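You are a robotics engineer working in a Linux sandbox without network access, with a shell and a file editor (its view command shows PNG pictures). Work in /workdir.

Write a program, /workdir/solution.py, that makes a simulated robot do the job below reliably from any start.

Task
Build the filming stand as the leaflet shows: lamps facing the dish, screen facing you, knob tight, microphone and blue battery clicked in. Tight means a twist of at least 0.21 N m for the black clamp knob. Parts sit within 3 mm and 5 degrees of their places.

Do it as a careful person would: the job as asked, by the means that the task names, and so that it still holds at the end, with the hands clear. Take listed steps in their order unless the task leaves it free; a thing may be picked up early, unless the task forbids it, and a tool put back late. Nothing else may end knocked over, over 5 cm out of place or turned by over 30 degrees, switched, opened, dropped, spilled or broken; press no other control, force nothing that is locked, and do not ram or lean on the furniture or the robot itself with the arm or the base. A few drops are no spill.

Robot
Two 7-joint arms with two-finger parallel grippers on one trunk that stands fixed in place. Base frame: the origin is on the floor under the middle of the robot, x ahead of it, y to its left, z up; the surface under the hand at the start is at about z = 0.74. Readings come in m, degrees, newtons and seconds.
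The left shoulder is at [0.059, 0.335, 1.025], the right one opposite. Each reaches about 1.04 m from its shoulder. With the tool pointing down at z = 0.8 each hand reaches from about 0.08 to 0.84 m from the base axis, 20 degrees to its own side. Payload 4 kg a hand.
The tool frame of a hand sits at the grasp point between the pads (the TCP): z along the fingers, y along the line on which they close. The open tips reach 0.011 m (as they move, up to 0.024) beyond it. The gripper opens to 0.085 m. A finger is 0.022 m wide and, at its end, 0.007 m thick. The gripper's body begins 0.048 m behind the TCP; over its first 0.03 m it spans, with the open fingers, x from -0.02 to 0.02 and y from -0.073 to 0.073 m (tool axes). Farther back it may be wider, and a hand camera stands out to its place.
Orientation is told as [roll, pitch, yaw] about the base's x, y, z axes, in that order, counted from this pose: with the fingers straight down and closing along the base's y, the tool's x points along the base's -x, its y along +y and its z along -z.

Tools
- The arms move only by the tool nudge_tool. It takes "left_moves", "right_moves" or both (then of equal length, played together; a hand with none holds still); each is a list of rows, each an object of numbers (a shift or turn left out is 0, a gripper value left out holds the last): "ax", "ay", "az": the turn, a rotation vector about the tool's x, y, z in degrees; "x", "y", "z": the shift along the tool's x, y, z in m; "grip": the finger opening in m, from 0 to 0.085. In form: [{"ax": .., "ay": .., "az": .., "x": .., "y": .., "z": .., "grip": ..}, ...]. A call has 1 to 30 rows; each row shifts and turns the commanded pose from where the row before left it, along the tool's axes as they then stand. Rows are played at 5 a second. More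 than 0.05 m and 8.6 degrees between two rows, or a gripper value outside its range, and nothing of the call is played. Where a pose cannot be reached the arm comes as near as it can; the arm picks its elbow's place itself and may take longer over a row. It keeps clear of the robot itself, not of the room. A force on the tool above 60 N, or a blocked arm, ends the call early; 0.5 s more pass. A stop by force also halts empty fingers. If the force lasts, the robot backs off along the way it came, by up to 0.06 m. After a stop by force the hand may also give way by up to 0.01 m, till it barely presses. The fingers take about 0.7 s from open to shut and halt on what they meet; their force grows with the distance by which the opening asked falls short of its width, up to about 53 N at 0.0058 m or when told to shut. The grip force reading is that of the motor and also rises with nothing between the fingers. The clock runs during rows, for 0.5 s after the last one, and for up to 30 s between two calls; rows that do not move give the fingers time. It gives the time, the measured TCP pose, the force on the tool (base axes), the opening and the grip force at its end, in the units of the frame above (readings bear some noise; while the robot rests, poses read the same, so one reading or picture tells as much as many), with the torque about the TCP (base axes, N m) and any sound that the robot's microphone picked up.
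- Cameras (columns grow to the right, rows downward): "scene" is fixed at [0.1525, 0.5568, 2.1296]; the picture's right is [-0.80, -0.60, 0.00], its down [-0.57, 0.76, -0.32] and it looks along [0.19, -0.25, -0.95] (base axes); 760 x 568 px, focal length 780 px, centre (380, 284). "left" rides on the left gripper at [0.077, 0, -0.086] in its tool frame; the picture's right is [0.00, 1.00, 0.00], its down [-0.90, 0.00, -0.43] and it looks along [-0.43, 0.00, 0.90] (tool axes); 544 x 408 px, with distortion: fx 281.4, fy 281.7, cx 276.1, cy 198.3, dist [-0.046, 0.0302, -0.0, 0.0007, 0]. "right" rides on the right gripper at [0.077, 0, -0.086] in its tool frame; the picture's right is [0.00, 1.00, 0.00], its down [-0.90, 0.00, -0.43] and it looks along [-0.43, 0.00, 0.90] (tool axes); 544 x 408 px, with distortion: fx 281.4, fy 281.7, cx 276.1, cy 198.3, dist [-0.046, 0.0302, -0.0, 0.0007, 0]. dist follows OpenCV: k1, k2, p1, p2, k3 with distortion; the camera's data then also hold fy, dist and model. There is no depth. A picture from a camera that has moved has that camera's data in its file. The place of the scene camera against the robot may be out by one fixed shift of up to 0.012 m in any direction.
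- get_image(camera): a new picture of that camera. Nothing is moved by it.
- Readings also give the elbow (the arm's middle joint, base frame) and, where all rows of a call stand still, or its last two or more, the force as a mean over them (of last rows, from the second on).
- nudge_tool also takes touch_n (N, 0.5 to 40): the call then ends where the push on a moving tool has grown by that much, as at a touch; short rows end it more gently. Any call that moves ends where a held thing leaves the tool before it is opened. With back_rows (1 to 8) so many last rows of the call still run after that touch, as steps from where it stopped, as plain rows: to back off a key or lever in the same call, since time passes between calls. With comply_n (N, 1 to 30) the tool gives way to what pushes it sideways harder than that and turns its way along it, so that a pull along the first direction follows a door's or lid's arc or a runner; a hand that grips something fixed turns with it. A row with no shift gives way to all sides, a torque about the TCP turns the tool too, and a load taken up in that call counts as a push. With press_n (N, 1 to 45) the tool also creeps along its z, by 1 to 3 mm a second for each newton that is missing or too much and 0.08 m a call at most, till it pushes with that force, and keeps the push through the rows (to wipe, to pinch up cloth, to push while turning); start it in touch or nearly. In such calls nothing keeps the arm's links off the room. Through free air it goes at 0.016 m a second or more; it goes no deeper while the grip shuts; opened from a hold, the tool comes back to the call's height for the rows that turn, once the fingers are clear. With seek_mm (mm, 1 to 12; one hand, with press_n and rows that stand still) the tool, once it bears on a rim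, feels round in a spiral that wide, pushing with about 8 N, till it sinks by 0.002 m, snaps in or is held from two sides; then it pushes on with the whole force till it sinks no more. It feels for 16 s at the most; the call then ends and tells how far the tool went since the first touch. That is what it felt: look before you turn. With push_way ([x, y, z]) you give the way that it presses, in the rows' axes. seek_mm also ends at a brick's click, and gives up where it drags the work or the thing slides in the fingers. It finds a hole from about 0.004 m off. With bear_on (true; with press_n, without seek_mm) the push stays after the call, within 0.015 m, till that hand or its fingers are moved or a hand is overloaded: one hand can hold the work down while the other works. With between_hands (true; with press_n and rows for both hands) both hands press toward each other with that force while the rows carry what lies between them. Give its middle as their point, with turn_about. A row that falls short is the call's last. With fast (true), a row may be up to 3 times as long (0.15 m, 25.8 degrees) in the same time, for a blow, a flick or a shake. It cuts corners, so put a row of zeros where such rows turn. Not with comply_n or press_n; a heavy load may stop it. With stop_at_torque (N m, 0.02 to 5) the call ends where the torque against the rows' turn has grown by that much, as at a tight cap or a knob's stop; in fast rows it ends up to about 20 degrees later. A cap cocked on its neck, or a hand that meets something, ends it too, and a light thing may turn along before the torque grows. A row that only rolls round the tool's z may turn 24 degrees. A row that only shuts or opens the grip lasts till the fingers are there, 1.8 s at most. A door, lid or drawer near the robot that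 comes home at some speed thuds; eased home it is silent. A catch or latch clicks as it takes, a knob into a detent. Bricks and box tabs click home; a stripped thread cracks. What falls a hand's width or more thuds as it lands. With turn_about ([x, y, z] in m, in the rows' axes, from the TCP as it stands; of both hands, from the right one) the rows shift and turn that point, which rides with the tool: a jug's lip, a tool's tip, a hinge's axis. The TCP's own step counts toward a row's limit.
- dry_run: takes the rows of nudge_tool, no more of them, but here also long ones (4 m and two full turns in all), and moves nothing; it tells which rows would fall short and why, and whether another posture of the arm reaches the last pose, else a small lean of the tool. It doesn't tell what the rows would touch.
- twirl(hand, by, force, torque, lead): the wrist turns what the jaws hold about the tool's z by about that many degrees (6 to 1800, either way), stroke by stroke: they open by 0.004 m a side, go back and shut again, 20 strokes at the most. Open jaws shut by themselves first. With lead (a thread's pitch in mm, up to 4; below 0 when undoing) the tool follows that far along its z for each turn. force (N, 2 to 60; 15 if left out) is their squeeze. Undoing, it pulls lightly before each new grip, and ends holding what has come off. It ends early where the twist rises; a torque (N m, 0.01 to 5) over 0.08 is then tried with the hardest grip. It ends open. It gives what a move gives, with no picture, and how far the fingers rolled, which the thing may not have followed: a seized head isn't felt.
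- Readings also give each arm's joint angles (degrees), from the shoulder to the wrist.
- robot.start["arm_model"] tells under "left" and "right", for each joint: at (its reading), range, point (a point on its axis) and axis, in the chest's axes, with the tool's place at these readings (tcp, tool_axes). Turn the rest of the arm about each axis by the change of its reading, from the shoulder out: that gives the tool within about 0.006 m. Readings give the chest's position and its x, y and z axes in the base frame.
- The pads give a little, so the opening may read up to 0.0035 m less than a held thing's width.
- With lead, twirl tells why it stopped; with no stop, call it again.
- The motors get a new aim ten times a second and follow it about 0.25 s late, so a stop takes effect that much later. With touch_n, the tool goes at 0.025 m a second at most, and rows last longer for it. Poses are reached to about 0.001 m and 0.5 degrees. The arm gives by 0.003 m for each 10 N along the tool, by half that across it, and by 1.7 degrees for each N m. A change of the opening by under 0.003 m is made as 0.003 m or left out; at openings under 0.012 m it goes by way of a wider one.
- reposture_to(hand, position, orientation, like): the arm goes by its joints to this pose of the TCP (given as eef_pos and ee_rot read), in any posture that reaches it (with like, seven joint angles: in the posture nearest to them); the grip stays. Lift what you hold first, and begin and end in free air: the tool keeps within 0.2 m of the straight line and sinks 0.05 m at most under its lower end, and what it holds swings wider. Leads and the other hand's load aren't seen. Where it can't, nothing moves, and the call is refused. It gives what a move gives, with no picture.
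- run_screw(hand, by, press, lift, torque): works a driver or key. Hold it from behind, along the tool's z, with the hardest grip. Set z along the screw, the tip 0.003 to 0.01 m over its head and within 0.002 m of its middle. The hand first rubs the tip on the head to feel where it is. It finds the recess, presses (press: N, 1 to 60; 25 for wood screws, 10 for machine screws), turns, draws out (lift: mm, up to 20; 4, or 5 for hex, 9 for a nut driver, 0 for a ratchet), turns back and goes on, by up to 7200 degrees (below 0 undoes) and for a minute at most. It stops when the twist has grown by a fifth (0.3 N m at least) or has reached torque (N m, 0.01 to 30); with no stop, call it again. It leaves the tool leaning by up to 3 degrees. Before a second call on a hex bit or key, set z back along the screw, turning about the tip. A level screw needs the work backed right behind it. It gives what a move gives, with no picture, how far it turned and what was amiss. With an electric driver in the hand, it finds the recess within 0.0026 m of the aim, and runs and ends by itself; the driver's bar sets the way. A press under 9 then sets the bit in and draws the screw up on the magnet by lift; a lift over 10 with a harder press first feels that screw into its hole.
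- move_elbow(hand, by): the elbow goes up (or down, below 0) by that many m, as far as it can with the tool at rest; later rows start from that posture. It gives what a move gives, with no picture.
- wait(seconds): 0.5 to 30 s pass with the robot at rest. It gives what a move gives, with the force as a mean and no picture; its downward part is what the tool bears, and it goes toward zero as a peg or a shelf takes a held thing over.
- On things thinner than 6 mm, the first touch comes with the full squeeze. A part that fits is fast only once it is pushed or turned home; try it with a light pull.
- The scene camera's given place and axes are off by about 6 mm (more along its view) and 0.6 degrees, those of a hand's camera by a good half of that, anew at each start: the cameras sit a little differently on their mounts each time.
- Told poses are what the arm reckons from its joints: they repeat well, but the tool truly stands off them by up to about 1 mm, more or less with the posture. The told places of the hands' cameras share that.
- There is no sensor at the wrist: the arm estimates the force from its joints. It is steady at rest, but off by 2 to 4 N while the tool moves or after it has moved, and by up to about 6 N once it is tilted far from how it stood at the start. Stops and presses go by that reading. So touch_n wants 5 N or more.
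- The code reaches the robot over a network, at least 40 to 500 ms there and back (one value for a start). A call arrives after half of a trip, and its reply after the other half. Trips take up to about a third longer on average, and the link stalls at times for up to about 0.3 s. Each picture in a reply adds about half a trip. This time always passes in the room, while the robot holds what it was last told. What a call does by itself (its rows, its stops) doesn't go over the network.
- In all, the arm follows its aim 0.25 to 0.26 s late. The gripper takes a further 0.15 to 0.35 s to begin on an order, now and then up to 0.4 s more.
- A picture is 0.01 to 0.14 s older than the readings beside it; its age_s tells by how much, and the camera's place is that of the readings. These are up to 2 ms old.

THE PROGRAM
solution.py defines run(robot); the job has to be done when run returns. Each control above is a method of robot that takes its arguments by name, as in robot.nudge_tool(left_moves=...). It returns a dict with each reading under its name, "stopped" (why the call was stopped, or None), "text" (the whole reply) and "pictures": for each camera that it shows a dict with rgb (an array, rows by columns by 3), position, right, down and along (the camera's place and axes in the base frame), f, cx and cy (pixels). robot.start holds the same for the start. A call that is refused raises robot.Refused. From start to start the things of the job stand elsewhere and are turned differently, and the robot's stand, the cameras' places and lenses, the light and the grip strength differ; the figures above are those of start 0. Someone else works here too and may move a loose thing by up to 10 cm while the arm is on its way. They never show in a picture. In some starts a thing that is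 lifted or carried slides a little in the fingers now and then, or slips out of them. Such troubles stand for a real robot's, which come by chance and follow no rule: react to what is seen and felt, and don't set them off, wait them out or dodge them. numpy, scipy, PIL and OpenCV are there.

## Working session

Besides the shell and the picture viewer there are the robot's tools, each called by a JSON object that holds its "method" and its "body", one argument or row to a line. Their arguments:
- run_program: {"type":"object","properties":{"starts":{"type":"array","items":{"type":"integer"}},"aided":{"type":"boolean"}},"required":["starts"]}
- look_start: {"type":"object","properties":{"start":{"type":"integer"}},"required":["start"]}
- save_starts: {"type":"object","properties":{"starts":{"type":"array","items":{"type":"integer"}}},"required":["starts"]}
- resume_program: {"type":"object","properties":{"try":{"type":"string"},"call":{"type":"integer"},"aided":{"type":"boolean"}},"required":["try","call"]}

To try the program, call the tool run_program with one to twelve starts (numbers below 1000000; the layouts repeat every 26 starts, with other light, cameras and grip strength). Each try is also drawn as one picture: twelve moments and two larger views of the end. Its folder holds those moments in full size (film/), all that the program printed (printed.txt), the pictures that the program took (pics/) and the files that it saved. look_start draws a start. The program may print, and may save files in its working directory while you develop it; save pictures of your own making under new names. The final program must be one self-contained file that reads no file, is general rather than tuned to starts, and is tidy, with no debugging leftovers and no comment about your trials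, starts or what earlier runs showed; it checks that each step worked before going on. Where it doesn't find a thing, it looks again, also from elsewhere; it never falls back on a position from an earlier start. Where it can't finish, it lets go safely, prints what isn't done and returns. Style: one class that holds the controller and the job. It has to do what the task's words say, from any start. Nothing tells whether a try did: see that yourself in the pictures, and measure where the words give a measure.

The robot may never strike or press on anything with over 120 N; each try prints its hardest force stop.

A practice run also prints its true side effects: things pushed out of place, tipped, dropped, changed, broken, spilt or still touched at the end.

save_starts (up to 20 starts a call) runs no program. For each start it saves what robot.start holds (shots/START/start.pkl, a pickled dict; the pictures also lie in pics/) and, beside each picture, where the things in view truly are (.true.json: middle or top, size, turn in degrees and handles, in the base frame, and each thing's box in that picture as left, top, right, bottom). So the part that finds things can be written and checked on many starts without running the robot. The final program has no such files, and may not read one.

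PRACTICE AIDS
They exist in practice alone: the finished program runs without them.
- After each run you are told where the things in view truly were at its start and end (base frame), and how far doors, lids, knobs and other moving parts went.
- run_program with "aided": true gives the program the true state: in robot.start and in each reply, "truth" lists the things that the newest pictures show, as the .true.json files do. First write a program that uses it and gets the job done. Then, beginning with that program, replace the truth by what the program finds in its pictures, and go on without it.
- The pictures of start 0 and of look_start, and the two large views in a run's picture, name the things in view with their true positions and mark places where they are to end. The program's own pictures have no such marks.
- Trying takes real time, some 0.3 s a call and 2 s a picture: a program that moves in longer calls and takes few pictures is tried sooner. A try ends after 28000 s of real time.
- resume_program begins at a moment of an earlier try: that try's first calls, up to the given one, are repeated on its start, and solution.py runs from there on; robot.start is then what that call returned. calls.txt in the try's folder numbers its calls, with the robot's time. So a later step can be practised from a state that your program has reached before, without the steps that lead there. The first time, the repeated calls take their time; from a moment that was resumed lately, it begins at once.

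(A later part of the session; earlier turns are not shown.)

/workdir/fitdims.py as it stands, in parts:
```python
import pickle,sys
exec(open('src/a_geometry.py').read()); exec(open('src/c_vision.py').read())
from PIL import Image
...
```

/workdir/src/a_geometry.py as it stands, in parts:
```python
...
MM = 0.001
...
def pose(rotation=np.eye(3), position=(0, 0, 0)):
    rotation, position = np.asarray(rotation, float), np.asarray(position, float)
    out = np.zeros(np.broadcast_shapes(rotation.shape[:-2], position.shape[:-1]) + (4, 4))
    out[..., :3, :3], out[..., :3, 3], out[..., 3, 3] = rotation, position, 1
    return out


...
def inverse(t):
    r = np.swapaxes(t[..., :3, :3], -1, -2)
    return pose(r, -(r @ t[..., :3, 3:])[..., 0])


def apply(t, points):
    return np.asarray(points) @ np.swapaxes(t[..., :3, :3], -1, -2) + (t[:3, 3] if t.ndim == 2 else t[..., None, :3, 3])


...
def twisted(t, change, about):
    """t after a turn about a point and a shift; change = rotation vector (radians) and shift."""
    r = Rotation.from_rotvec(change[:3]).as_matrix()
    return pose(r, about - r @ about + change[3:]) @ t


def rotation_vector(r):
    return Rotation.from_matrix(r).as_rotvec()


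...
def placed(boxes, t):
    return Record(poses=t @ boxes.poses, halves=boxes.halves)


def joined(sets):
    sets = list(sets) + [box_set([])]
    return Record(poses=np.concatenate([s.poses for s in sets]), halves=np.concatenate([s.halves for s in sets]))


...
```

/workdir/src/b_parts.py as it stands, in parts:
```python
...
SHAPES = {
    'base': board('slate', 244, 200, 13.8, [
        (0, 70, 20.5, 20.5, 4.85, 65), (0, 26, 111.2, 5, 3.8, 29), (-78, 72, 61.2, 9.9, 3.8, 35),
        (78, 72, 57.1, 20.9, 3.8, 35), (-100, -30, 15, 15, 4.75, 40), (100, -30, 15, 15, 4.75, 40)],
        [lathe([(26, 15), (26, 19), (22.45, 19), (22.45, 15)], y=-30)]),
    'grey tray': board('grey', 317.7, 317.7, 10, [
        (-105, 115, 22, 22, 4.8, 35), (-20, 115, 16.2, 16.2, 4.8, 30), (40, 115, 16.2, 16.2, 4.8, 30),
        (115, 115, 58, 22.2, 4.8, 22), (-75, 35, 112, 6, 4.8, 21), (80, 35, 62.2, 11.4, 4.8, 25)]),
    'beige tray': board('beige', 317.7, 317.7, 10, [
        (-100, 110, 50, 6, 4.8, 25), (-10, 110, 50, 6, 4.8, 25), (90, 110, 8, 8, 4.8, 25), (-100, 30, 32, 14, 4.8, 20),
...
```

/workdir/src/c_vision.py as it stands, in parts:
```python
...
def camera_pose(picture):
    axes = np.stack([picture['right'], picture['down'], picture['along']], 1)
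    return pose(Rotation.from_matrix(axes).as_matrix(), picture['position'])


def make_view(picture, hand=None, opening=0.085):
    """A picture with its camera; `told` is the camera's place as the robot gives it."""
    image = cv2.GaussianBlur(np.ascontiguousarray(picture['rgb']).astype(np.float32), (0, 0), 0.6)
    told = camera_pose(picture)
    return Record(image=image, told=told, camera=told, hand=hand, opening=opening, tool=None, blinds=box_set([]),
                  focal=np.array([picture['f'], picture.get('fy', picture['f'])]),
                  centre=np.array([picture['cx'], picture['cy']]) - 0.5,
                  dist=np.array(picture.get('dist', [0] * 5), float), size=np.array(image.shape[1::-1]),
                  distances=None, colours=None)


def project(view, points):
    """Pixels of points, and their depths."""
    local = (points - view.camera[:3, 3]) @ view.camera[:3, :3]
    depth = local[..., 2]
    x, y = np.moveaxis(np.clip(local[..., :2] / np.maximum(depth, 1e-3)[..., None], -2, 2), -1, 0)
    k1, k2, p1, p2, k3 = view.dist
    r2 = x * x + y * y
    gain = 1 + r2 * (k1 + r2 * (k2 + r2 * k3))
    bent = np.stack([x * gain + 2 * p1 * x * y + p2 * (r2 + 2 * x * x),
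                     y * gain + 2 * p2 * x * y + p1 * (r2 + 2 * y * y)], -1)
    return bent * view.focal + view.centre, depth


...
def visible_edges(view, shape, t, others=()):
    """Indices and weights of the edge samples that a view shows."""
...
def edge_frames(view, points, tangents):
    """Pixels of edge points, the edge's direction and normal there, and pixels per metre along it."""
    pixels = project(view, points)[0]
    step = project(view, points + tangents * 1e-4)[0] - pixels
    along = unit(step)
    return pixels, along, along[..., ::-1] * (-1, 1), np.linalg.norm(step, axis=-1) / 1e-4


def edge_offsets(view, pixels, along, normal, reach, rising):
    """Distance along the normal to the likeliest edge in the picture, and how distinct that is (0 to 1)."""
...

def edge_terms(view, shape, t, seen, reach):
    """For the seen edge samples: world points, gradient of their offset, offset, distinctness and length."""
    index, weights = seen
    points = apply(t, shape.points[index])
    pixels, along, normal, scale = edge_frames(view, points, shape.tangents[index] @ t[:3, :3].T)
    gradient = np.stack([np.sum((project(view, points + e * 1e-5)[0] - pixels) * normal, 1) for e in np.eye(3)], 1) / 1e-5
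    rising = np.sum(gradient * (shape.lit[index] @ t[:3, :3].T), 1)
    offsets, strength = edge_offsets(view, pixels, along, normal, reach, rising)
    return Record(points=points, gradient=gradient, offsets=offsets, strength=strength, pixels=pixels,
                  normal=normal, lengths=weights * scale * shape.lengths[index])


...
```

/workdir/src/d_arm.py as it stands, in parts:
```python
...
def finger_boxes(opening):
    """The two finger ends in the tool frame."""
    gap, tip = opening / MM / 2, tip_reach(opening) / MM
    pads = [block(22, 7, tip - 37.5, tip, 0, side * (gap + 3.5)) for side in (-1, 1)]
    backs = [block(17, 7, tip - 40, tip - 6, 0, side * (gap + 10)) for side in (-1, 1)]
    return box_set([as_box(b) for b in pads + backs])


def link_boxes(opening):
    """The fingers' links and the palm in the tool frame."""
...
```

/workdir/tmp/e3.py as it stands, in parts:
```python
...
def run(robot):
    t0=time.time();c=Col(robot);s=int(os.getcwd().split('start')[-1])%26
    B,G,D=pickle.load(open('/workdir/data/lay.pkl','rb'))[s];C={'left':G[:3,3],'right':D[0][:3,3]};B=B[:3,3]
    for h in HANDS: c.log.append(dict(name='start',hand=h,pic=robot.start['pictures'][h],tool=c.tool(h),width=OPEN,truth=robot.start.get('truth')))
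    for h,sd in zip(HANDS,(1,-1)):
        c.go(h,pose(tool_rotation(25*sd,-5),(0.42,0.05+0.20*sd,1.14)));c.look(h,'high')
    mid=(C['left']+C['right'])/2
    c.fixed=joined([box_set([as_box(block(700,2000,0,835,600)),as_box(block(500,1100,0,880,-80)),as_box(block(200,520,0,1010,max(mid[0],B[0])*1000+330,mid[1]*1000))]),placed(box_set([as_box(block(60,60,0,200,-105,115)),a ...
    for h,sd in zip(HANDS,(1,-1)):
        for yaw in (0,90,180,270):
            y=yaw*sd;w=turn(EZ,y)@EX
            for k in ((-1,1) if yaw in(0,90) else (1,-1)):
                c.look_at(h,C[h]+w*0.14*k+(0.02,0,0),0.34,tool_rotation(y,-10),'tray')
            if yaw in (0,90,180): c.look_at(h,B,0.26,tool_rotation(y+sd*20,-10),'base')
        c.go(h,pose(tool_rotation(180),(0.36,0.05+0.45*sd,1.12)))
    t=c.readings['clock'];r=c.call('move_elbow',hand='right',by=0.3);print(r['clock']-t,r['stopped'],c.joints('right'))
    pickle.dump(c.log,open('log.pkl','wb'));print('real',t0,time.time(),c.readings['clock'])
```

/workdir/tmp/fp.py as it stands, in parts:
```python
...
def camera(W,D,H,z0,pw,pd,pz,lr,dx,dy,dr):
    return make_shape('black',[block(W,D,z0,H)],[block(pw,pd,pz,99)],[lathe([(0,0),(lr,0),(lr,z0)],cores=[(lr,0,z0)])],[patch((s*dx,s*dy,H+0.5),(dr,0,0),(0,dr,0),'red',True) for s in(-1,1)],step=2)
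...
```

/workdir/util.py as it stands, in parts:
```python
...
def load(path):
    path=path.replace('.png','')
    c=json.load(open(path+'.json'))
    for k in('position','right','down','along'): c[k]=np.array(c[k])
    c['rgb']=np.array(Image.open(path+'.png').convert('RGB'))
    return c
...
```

View /workdir/tmp/m.png

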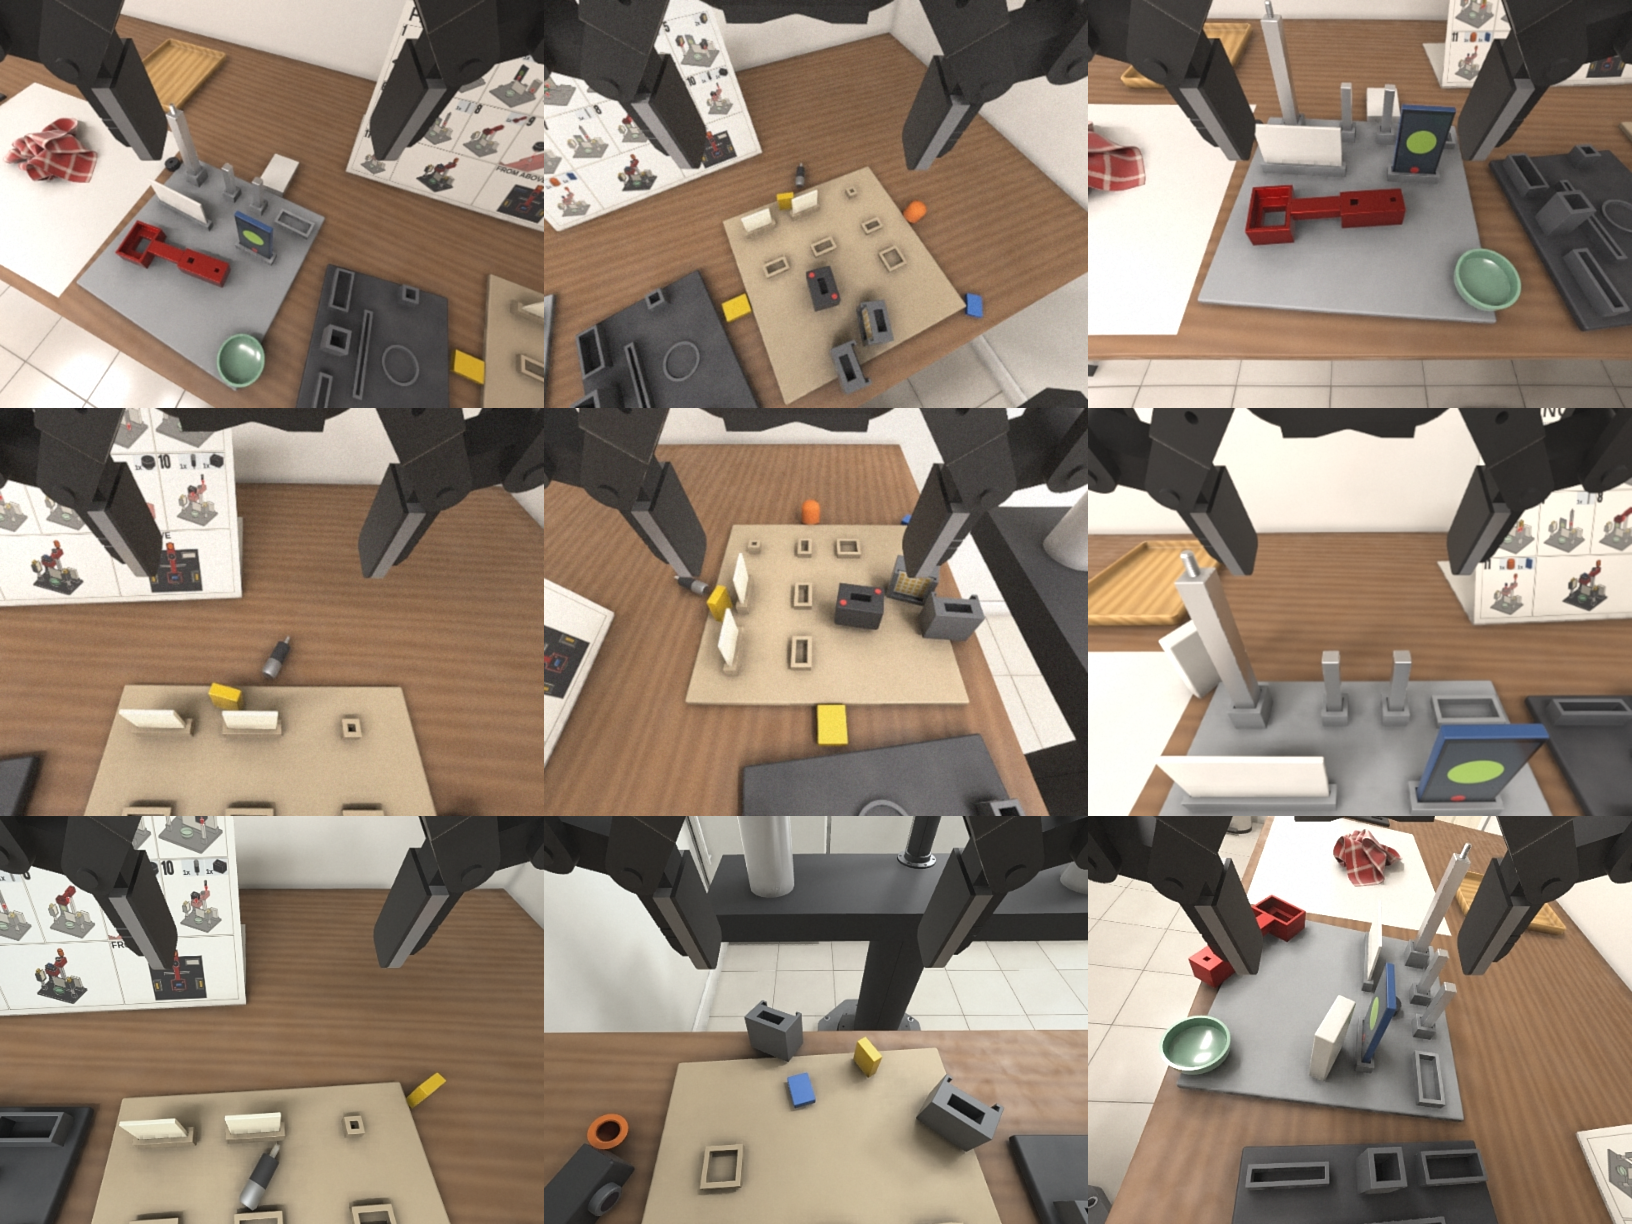

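```bash
cd /workdir; cp src/c_vision.py tmp/c_vision_old.py; sed -i "s#exec(open('src/c_vision.py').read())#exec(open('tmp/c_vision_old.py').read())#" fitdims.py
python - <<'E'
s=open('src/c_vision.py').read()
a=s.index('def make_view');b=s.index('def project')
s=s[:a]+'''def oriented_distances(image):
    """For each of eight edge directions, every pixel's distance to such an edge, in eighths of a pixel."""
    smooth = np.log(cv2.GaussianBlur(image, (0, 0), 0.7) + 45)
    dx, dy = cv2.Sobel(smooth, -1, 1, 0), cv2.Sobel(smooth, -1, 0, 1)
    channel = np.argmax(dx * dx + dy * dy, -1)[..., None]
    dx, dy = [np.take_along_axis(d, channel, -1)[..., 0] for d in (dx, dy)]
    edges = cv2.Canny((dx * 1000).astype(np.int16), (dy * 1000).astype(np.int16), 90, 170, L2gradient=True) > 0
    direction = np.arctan2(dx, -dy) * 8 / np.pi
    near = [edges & (np.abs((direction - k + 4) % 8 - 4) < 1) for k in range(8)]
    return np.stack([np.minimum(8 * cv2.distanceTransform((~mask).astype(np.uint8), cv2.DIST_L2, 5), 255) for mask in near]).astype(np.uint8)


def make_view(picture, hand, tool, blinds):
    """A picture with its camera; `told` is the camera's place as the robot gives it, blinds are the hands."""
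    image = cv2.GaussianBlur(np.ascontiguousarray(picture['rgb']).astype(np.float32), (0, 0), 0.6)
    told = camera_pose(picture)
    return Record(image=image, told=told, camera=told, hand=hand, tool=tool, blinds=blinds,
                  focal=np.array([picture['f'], picture.get('fy', picture['f'])]),
                  centre=np.array([picture['cx'], picture['cy']]) - 0.5,
                  dist=np.array(picture.get('dist', [0] * 5), float), size=np.array(image.shape[1::-1]),
                  distances=oriented_distances(image))


'''+s[b:]
a=s.index('def edge_terms')
s=s[:a]+'''def direction_bins(along):
    return np.round(np.arctan2(along[..., 1], along[..., 0]) * 8 / np.pi).astype(int) % 8


def closeness(spread):
    """A table that turns stored edge distances into scores."""
    return np.exp(-0.5 * (np.arange(256) / 8 / spread) ** 2).astype(np.float32)


def picture_shift(view, shape, t, seen, reach):
    """The shift in the picture that lays the seen edge samples best on its edges."""
    index, weights = [a[::len(a) // 300 + 1] for a in seen]
    pixels, along, _, scale = edge_frames(view, apply(t, shape.points[index]), shape.tangents[index] @ t[:3, :3].T)
    shifts = np.array(list(itertools.product(range(-reach, reach + 1), repeat=2)))
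    x, y = np.clip(pixels.round().astype(int) + shifts[:, None], 0, view.size - 1).transpose(2, 0, 1)
    scores = closeness(1.2)[view.distances[direction_bins(along), y, x]] @ (weights * scale * shape.lengths[index])
    return shifts[np.argmax(scores * (1 - 0.05 * np.sum(shifts ** 2, 1) / reach ** 2))]


def edge_terms(view, shape, t, seen, reach, shift=(0, 0)):
    """For the seen edge samples: world points, gradient of their offset, offset, distinctness and length."""
    index, weights = seen
    points = apply(t, shape.points[index])
    pixels, along, normal, scale = edge_frames(view, points, shape.tangents[index] @ t[:3, :3].T)
    gradient = np.sum((project(view, points + np.eye(3)[:, None] * 1e-5)[0] - pixels) * normal, -1).T / 1e-5
    rising = np.sum(gradient * (shape.lit[index] @ t[:3, :3].T), 1)
    offsets, strength = edge_offsets(view, pixels + shift, along, normal, reach, rising)
    lengths = weights * scale * shape.lengths[index]
    return Record(points=points, gradient=gradient, offsets=offsets + normal @ shift, strength=strength, lengths=lengths,
                  weights=np.minimum(lengths / 4, 1) * strength / (1 + (offsets / (0.3 * reach)) ** 2) ** 2)


def motion_rows(terms, about):
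    return np.hstack([np.cross(terms.points - about, terms.gradient), terms.gradient])


def spreads(tilt, yaw, across, height, axes=np.eye(3)):
    """The weight matrix of a belief about a pose, from its spreads in degrees and millimetres."""
    frame = np.kron(np.eye(2), axes)
    return frame @ np.diag(np.r_[np.radians([tilt, tilt, yaw]), np.array([across, across, height]) * MM] ** -2) @ frame.T


STANDING = spreads(0.02, 10, 20, 0.02)
FREE = spreads(10, 10, 10, 10)
VIEW_ERROR = spreads(0.03, 0.03, 0.35, 0.35)


def view_equations(rows, camera_rows, terms):
    """Normal equations of one view, allowing for the small error in its camera's place."""
    weighted = np.hstack([rows, camera_rows]).T * np.concatenate([e.weights for e in terms])
    matrix, vector = weighted @ np.hstack([rows, camera_rows]), weighted @ np.concatenate([e.offsets for e in terms])
    gain = matrix[:-6, -6:] @ np.linalg.inv(matrix[-6:, -6:] + VIEW_ERROR)
    return matrix[:-6, :-6] - gain @ matrix[-6:, :-6], vector[:-6] - gain @ vector[-6:]


def fitted(shape, t, views, others=(), belief=FREE, slide=0, reaches=(4, 3, 3, 2, 2), about=None):
    """The pose near t that lays the shape's edges on those in the views; it may first slide by some pixels."""
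    about, moved = apply(t, shape.middle) if about is None else about, np.zeros(6)
    for k, reach in enumerate(reaches):
        if k % 3 == 0:
            seen = [visible_edges(view, shape, t, others) for view in views]
        matrix, vector = belief.copy(), -belief @ moved
        for view, edges in zip(views, seen):
            if len(edges[0]) > 5:
                shift = picture_shift(view, shape, t, edges, slide) if slide and not k else (0, 0)
                terms = edge_terms(view, shape, t, edges, reach, shift)
                more = view_equations(motion_rows(terms, about), motion_rows(terms, view.camera[:3, 3]), [terms])
                matrix, vector = matrix + more[0], vector + more[1]
        change = np.linalg.solve(matrix, vector)
        t, about, moved = twisted(t, change, about), about + change[3:], moved + change
    return t


def calibrate(views, things, mounts, others=(), slides=(12, 6, 3, 0, 0, 0, 0)):
    """Adjusts the corrections of the cameras' mounts together with the poses of things that stand on the table."""
    beliefs = [STANDING] * len(things) + [spreads(0.7, 0.7, 5, 5)] * len(mounts)
    size, hands = 6 * len(beliefs), list(mounts)
    for slide in slides:
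        matrix, vector = np.zeros((size, size)), np.zeros(size)
        for k, belief in enumerate(beliefs):
            matrix[6 * k:6 * k + 6, 6 * k:6 * k + 6] = belief
        for k, hand in enumerate(hands, len(things)):
            vector[6 * k:6 * k + 6] = -beliefs[k] @ np.r_[rotation_vector(mounts[hand][:3, :3]), mounts[hand][:3, 3]]
        for view in views:
            view.camera = view.told @ mounts[view.hand]
            rows, camera_rows, terms, slot = [], [], [], 6 * (len(things) + hands.index(view.hand))
            for k, thing in enumerate(things):
                seen = visible_edges(view, thing.shape, thing.pose, others)
                if len(seen[0]) > 80:
                    shift = picture_shift(view, thing.shape, thing.pose, seen, slide) if slide else (0, 0)
                    terms.append(edge_terms(view, thing.shape, thing.pose, seen, 3 if slide else 2, shift))
                    camera_rows.append(-motion_rows(terms[-1], view.camera[:3, 3]) @ np.kron(np.eye(2), view.camera[:3, :3]))
                    rows.append(np.zeros((len(seen[0]), size)))
                    rows[-1][:, 6 * k:6 * k + 6] = motion_rows(terms[-1], thing.pose[:3, 3])
                    rows[-1][:, slot:slot + 6] = camera_rows[-1]
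            if terms:
                more = view_equations(np.vstack(rows), np.vstack(camera_rows), terms)
                matrix, vector = matrix + more[0], vector + more[1]
        changes = np.linalg.solve(matrix, vector).reshape(-1, 6)
        for thing, change in zip(things, changes):
            thing.pose = twisted(thing.pose, change, thing.pose[:3, 3])
        for hand, change in zip(hands, changes[len(things):]):
            mounts[hand] = mounts[hand] @ twisted(np.eye(4), change, np.zeros(3))
    for view in views:
        view.camera = view.told @ mounts[view.hand]


def edge_match(shape, t, views, others=()):
    """The length in pixels of the shape's edges that the views should show, and of those that they do show."""
    due = found = 0
    for view in views:
        seen = visible_edges(view, shape, t, others)
        if len(seen[0]):
            terms = edge_terms(view, shape, t, seen, 2)
            due += terms.lengths.sum()
            found += terms.lengths @ (terms.strength * np.exp(-0.5 * (terms.offsets / 0.8) ** 2))
    return due, found
'''
open('src/c_vision.py','w').write(s)
E
cat > dev.py <<'E'
import pickle,sys,time,glob,json
for f in sorted(glob.glob('/workdir/src/[a-d]*.py')): exec(compile(open(f).read(),f,'exec'))
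from PIL import Image
np.set_printoptions(precision=2,suppress=True,linewidth=150)
def show(t): return f"{np.round(t[:3,3]*1000,1)} {np.round(Rotation.from_matrix(t[:3,:3]).as_euler('xyz',degrees=True),1)}"
def load_views(run):
    V=[]
    for e in pickle.load(open(f'/workdir/runs/{run}/log.pkl','rb')):
        v=make_view(e['pic'],e['hand'],e['tool'],placed(joined([finger_boxes(e['width']),link_boxes(e['width'])]),e['tool']));v.name=e['name'];v.truth=e.get('truth');V.append(v)
    return V
def draw(img,view,shape,t,others=(),col=(0,255,0),z=1,off=(0,0)):
    idx,w=visible_edges(view,shape,t,others)
    P=apply(t,shape.points[idx]);T=shape.tangents[idx]@t[:3,:3].T*shape.lengths[idx][:,None]*0.25
    a=(project(view,P-T)[0]-off+0.5)*z-0.5;b=(project(view,P+T)[0]-off+0.5)*z-0.5
    for p,q in zip(a,b): cv2.line(img,tuple((p*16).astype(int)),tuple((q*16).astype(int)),col,1,cv2.LINE_AA,4)
def tile(view,items,size=380,zoom=1.0,full=False):
    sh,t=items[0]
    if full:
        img=view.image.clip(0,255).astype(np.uint8).copy();z=1;off=np.zeros(2)
    else:
        px=project(view,apply(t,sh.corners))[0];c=(px.min(0)+px.max(0))/2;r=min(max((px.max(0)-px.min(0)).max()/2*1.15/zoom,20),272);z=size/(2*r);off=c-r
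        M=np.array([[z,0,(-off[0]+0.5)*z-0.5],[0,z,(-off[1]+0.5)*z-0.5]])
        img=cv2.warpAffine(view.image,M,(size,size),flags=cv2.INTER_CUBIC).clip(0,255).astype(np.uint8)
    for k,(sh,t) in enumerate(items): draw(img,view,sh,t,items[:k]+items[k+1:],z=z,off=off,col=(0,255,0) if k==0 or full else (0,200,255))
    return img[::-1,::-1]
def save(T,nc=4,name='/workdir/tmp/m.png'):
    T=list(T)
    while len(T)%nc:T.append(T[0]*0)
    Image.fromarray(np.vstack([np.hstack(T[i:i+nc]) for i in range(0,len(T),nc)])).save(name)
NAMES={'camera stand base':'base','small tasting dish':'dish','white reflector card':'card','blue monitor':'monitor','white power bank':'power bank','square column':'column','red boom':'boom','small black camera':'camera','orange windshield':'windshield','lamp stalk':'stalk','grey lamp head':'head','yellow lamp battery':'yellow battery','lamp diffuser':'diffuser'}
def truths(s):
    seen={}
    for f in glob.glob(f'/workdir/shots/{s%26}/pics/*.true.json'):
        for t in json.load(open(f))['things']:
            if t['name'] in NAMES: seen[(NAMES[t['name']],tuple(t['centre']))]=dict(t,kind=NAMES[t['name']])
    return list(seen.values())
E
cat > tmp/cal.py <<'E'
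from dev import *
LAY=pickle.load(open('data/lay.pkl','rb'));out={}
for s in(26,27,29,35):
    t=time.time();V=load_views(f'012_start{s}');t1=time.time();B,G,D=LAY[s%26]
    F=[Record(shape=SHAPES[k],pose=p) for k,p in(('base',B),('grey tray',G),('beige tray',D[0]))];M={h:np.eye(4) for h in('left','right')}
    calibrate(V,F,M);print(s,'%.1f %.1f'%(t1-t,time.time()-t1),[show(m) for m in M.values()])
    for f,p in zip(F,(B,G,D[0])): d,fo=edge_match(f.shape,f.pose,V);print('   ',show(inverse(p)@f.pose),'%.2f'%(fo/d))
    out[s]=(M,[f.pose for f in F])
pickle.dump(out,open('data/cal.pkl','wb'))
save([tile(V[i],[(f.shape,f.pose) for f in F],full=True) for i in(2,3,6)]+[np.repeat((V[i].distances.min(0)>0)[::-1,::-1,None]*np.uint8(255),3,2) for i in(2,7,18)],3)
E
python tmp/cal.py 2>&1 | tail -20 || true
```

```text
26 1.7 4.3 ['[3.2 5.3 6.5] [ 0.1 -0.2 -0.3]', '[ 0.7 -1.3 -9.3] [ 0.2  0.1 -0.6]']
    [-1.   0.3  0.1] [ 0.  -0.   0.3] 0.66
    [-1.1 -0.  -0. ] [-0.   0.2  0.1] 0.48
    [-1.  -0.1 -0. ] [ 0.  -0.1 -0. ] 0.55
27 1.8 3.4 ['[2.1 0.9 5. ] [-0.  -0.1 -0.1]', '[-4.5  3.2  1. ] [ 0.1  0.1 -0.4]']
    [0.2 0.3 0.1] [-0.  -0.   0.5] 0.71
    [-0.5 -0.1 -0.1] [0.  0.1 0.2] 0.53
    [-0.6  0.4 -0.1] [ 0.  -0.1  0. ] 0.56
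29 1.8 3.9 ['[-0.1  2.6 -3.4] [0.1 0.1 0. ]', '[ 2.  -3.6  1.6] [0.  0.2 0.3]']
    [-0.1 -0.1  0.1] [ 0. -0.  0.] 0.71
    [-0.1 -0.2 -0. ] [0.1 0.1 0.1] 0.51
    [-1.3 -0.8 -0.1] [ 0.  -0.1 -0.4] 0.57
35 1.9 4.5 ['[ 3.6 -0.6  0.5] [-0.1 -0.  -0.1]', '[-3.   2.1 -3.8] [-0.1  0.2 -0.1]']
    [-0.4  0.5  0.1] [-0.  0.  0.] 0.73
    [-0.4 -0.4 -0. ] [0.  0.1 0.1] 0.51
    [-0.2  0.  -0.1] [-0.  -0.1  0.2] 0.58
```

```bash
cd /workdir && ls -la . src data tmp | head -120 && wc -l src/*.py dev.py
```

```text
.:
total 120
drwxr-xr-x  9 agent agent  4096 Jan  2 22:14 .
drwxr-xr-x 22 root  root   4096 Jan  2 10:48 ..
-rw-r--r--  1 agent agent  1301 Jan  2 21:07 base_explore.py
drwxr-xr-x  2 agent agent  4096 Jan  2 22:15 data
-rw-r--r--  1 agent agent  2530 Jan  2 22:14 dev.py
-rw-r--r--  1 agent agent  5854 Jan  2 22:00 exp_head.py
-rw-r--r--  1 agent agent  4843 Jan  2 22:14 fitdims.py
-rw-r--r--  1 agent agent   364 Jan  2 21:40 mkexp.py
drwxr-xr-x  2 agent agent  4096 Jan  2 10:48 pics
drwxr-xr-x 15 agent agent  4096 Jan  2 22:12 runs
drwxr-xr-x 32 agent agent  4096 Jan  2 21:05 shots
-rw-r--r--  1 agent agent 47670 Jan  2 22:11 solution.py
drwxr-xr-x  2 agent agent  4096 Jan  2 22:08 src
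drwxr-xr-x  3 agent agent  4096 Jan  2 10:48 start0
drwxr-xr-x  2 agent agent  4096 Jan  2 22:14 tmp
-rw-r--r--  1 agent agent  1218 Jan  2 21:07 util.py

data:
total 70988
drwxr-xr-x 2 agent agent     4096 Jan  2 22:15 .
drwxr-xr-x 9 agent agent     4096 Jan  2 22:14 ..
-rw-r--r-- 1 agent agent     3397 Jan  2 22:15 cal.pkl
-rw-r--r-- 1 agent agent      278 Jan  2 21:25 corr_left8.pkl
-rw-r--r-- 1 agent agent      278 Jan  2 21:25 corr_right8.pkl
-rw-r--r-- 1 agent agent 13329481 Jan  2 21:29 hand8.pkl
-rw-r--r-- 1 agent agent    12784 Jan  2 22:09 lay.pkl
-rw-r--r-- 1 agent agent 37323569 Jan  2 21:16 left8.pkl
-rw-r--r-- 1 agent agent 21994256 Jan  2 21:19 right8.pkl

src:
total 64
drwxr-xr-x 2 agent agent  4096 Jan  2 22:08 .
drwxr-xr-x 9 agent agent  4096 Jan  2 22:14 ..
-rw-r--r-- 1 agent agent 17397 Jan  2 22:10 a_geometry.py
-rw-r--r-- 1 agent agent  4245 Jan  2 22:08 b_parts.py
-rw-r--r-- 1 agent agent 12682 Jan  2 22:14 c_vision.py
-rw-r--r-- 1 agent agent  9056 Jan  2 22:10 d_arm.py

tmp:
total 13224
drwxr-xr-x 2 agent agent    4096 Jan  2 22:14 .
drwxr-xr-x 9 agent agent    4096 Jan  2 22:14 ..
-rw-r--r-- 1 agent agent   85405 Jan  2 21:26 a.png
-rw-r--r-- 1 agent agent  128231 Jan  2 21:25 b.png
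-rw-r--r-- 1 agent agent    6238 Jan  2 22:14 c_vision_old.py
-rw-r--r-- 1 agent agent     767 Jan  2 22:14 cal.py
-rw-r--r-- 1 agent agent     604 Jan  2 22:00 crop.py
-rw-r--r-- 1 agent agent    1989 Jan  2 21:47 e1.py
-rw-r--r-- 1 agent agent    1638 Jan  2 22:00 e2.py
-rw-r--r-- 1 agent agent    4226 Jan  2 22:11 e3.py
-rw-r--r-- 1 agent agent    1250 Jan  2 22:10 fake.py
-rw-r--r-- 1 agent agent    1363 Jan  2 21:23 fb.py
-rw-r--r-- 1 agent agent    1285 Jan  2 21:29 fh.py
-rw-r--r-- 1 agent agent     857 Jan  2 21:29 fh2.py
-rw-r--r-- 1 agent agent    4640 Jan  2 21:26 fp.py
-rw-r--r-- 1 agent agent    2750 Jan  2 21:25 ft.py
-rw-r--r-- 1 agent agent    1009 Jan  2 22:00 fu.py
-rw-r--r-- 1 agent agent     537 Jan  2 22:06 fu2.py
-rw-r--r-- 1 agent agent    1266 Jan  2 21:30 ik.py
-rw-r--r-- 1 agent agent     828 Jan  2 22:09 lay.py
-rw-r--r-- 1 agent agent     822 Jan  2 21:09 leaf.py
-rw-r--r-- 1 agent agent 1488376 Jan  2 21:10 leaf0.png
-rw-r--r-- 1 agent agent 1470913 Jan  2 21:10 leaf1.png
-rw-r--r-- 1 agent agent 1448225 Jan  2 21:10 leaf2.png
-rw-r--r-- 1 agent agent  935839 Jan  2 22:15 m.png
-rw-r--r-- 1 agent agent 2424720 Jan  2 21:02 m0.png
-rw-r--r-- 1 agent agent 2377453 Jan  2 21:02 m1.png
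-rw-r--r-- 1 agent agent 1886943 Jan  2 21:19 m2.png
-rw-r--r-- 1 agent agent     875 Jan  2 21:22 mount.py
-rw-r--r-- 1 agent agent     799 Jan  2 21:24 ortho.py
-rw-r--r-- 1 agent agent  582292 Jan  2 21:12 s4.png
-rw-r--r-- 1 agent agent  575798 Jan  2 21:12 s8.png
-rw-r--r-- 1 agent agent     352 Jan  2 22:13 sh.py
-rw-r--r-- 1 agent agent     560 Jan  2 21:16 sheet.py
-rw-r--r-- 1 agent agent     765 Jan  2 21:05 summ.py
-rw-r--r-- 1 agent agent     435 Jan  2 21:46 v1.py
  371 src/a_geometry.py
   55 src/b_parts.py
  235 src/c_vision.py
  188 src/d_arm.py
   36 dev.py
  885 total
```

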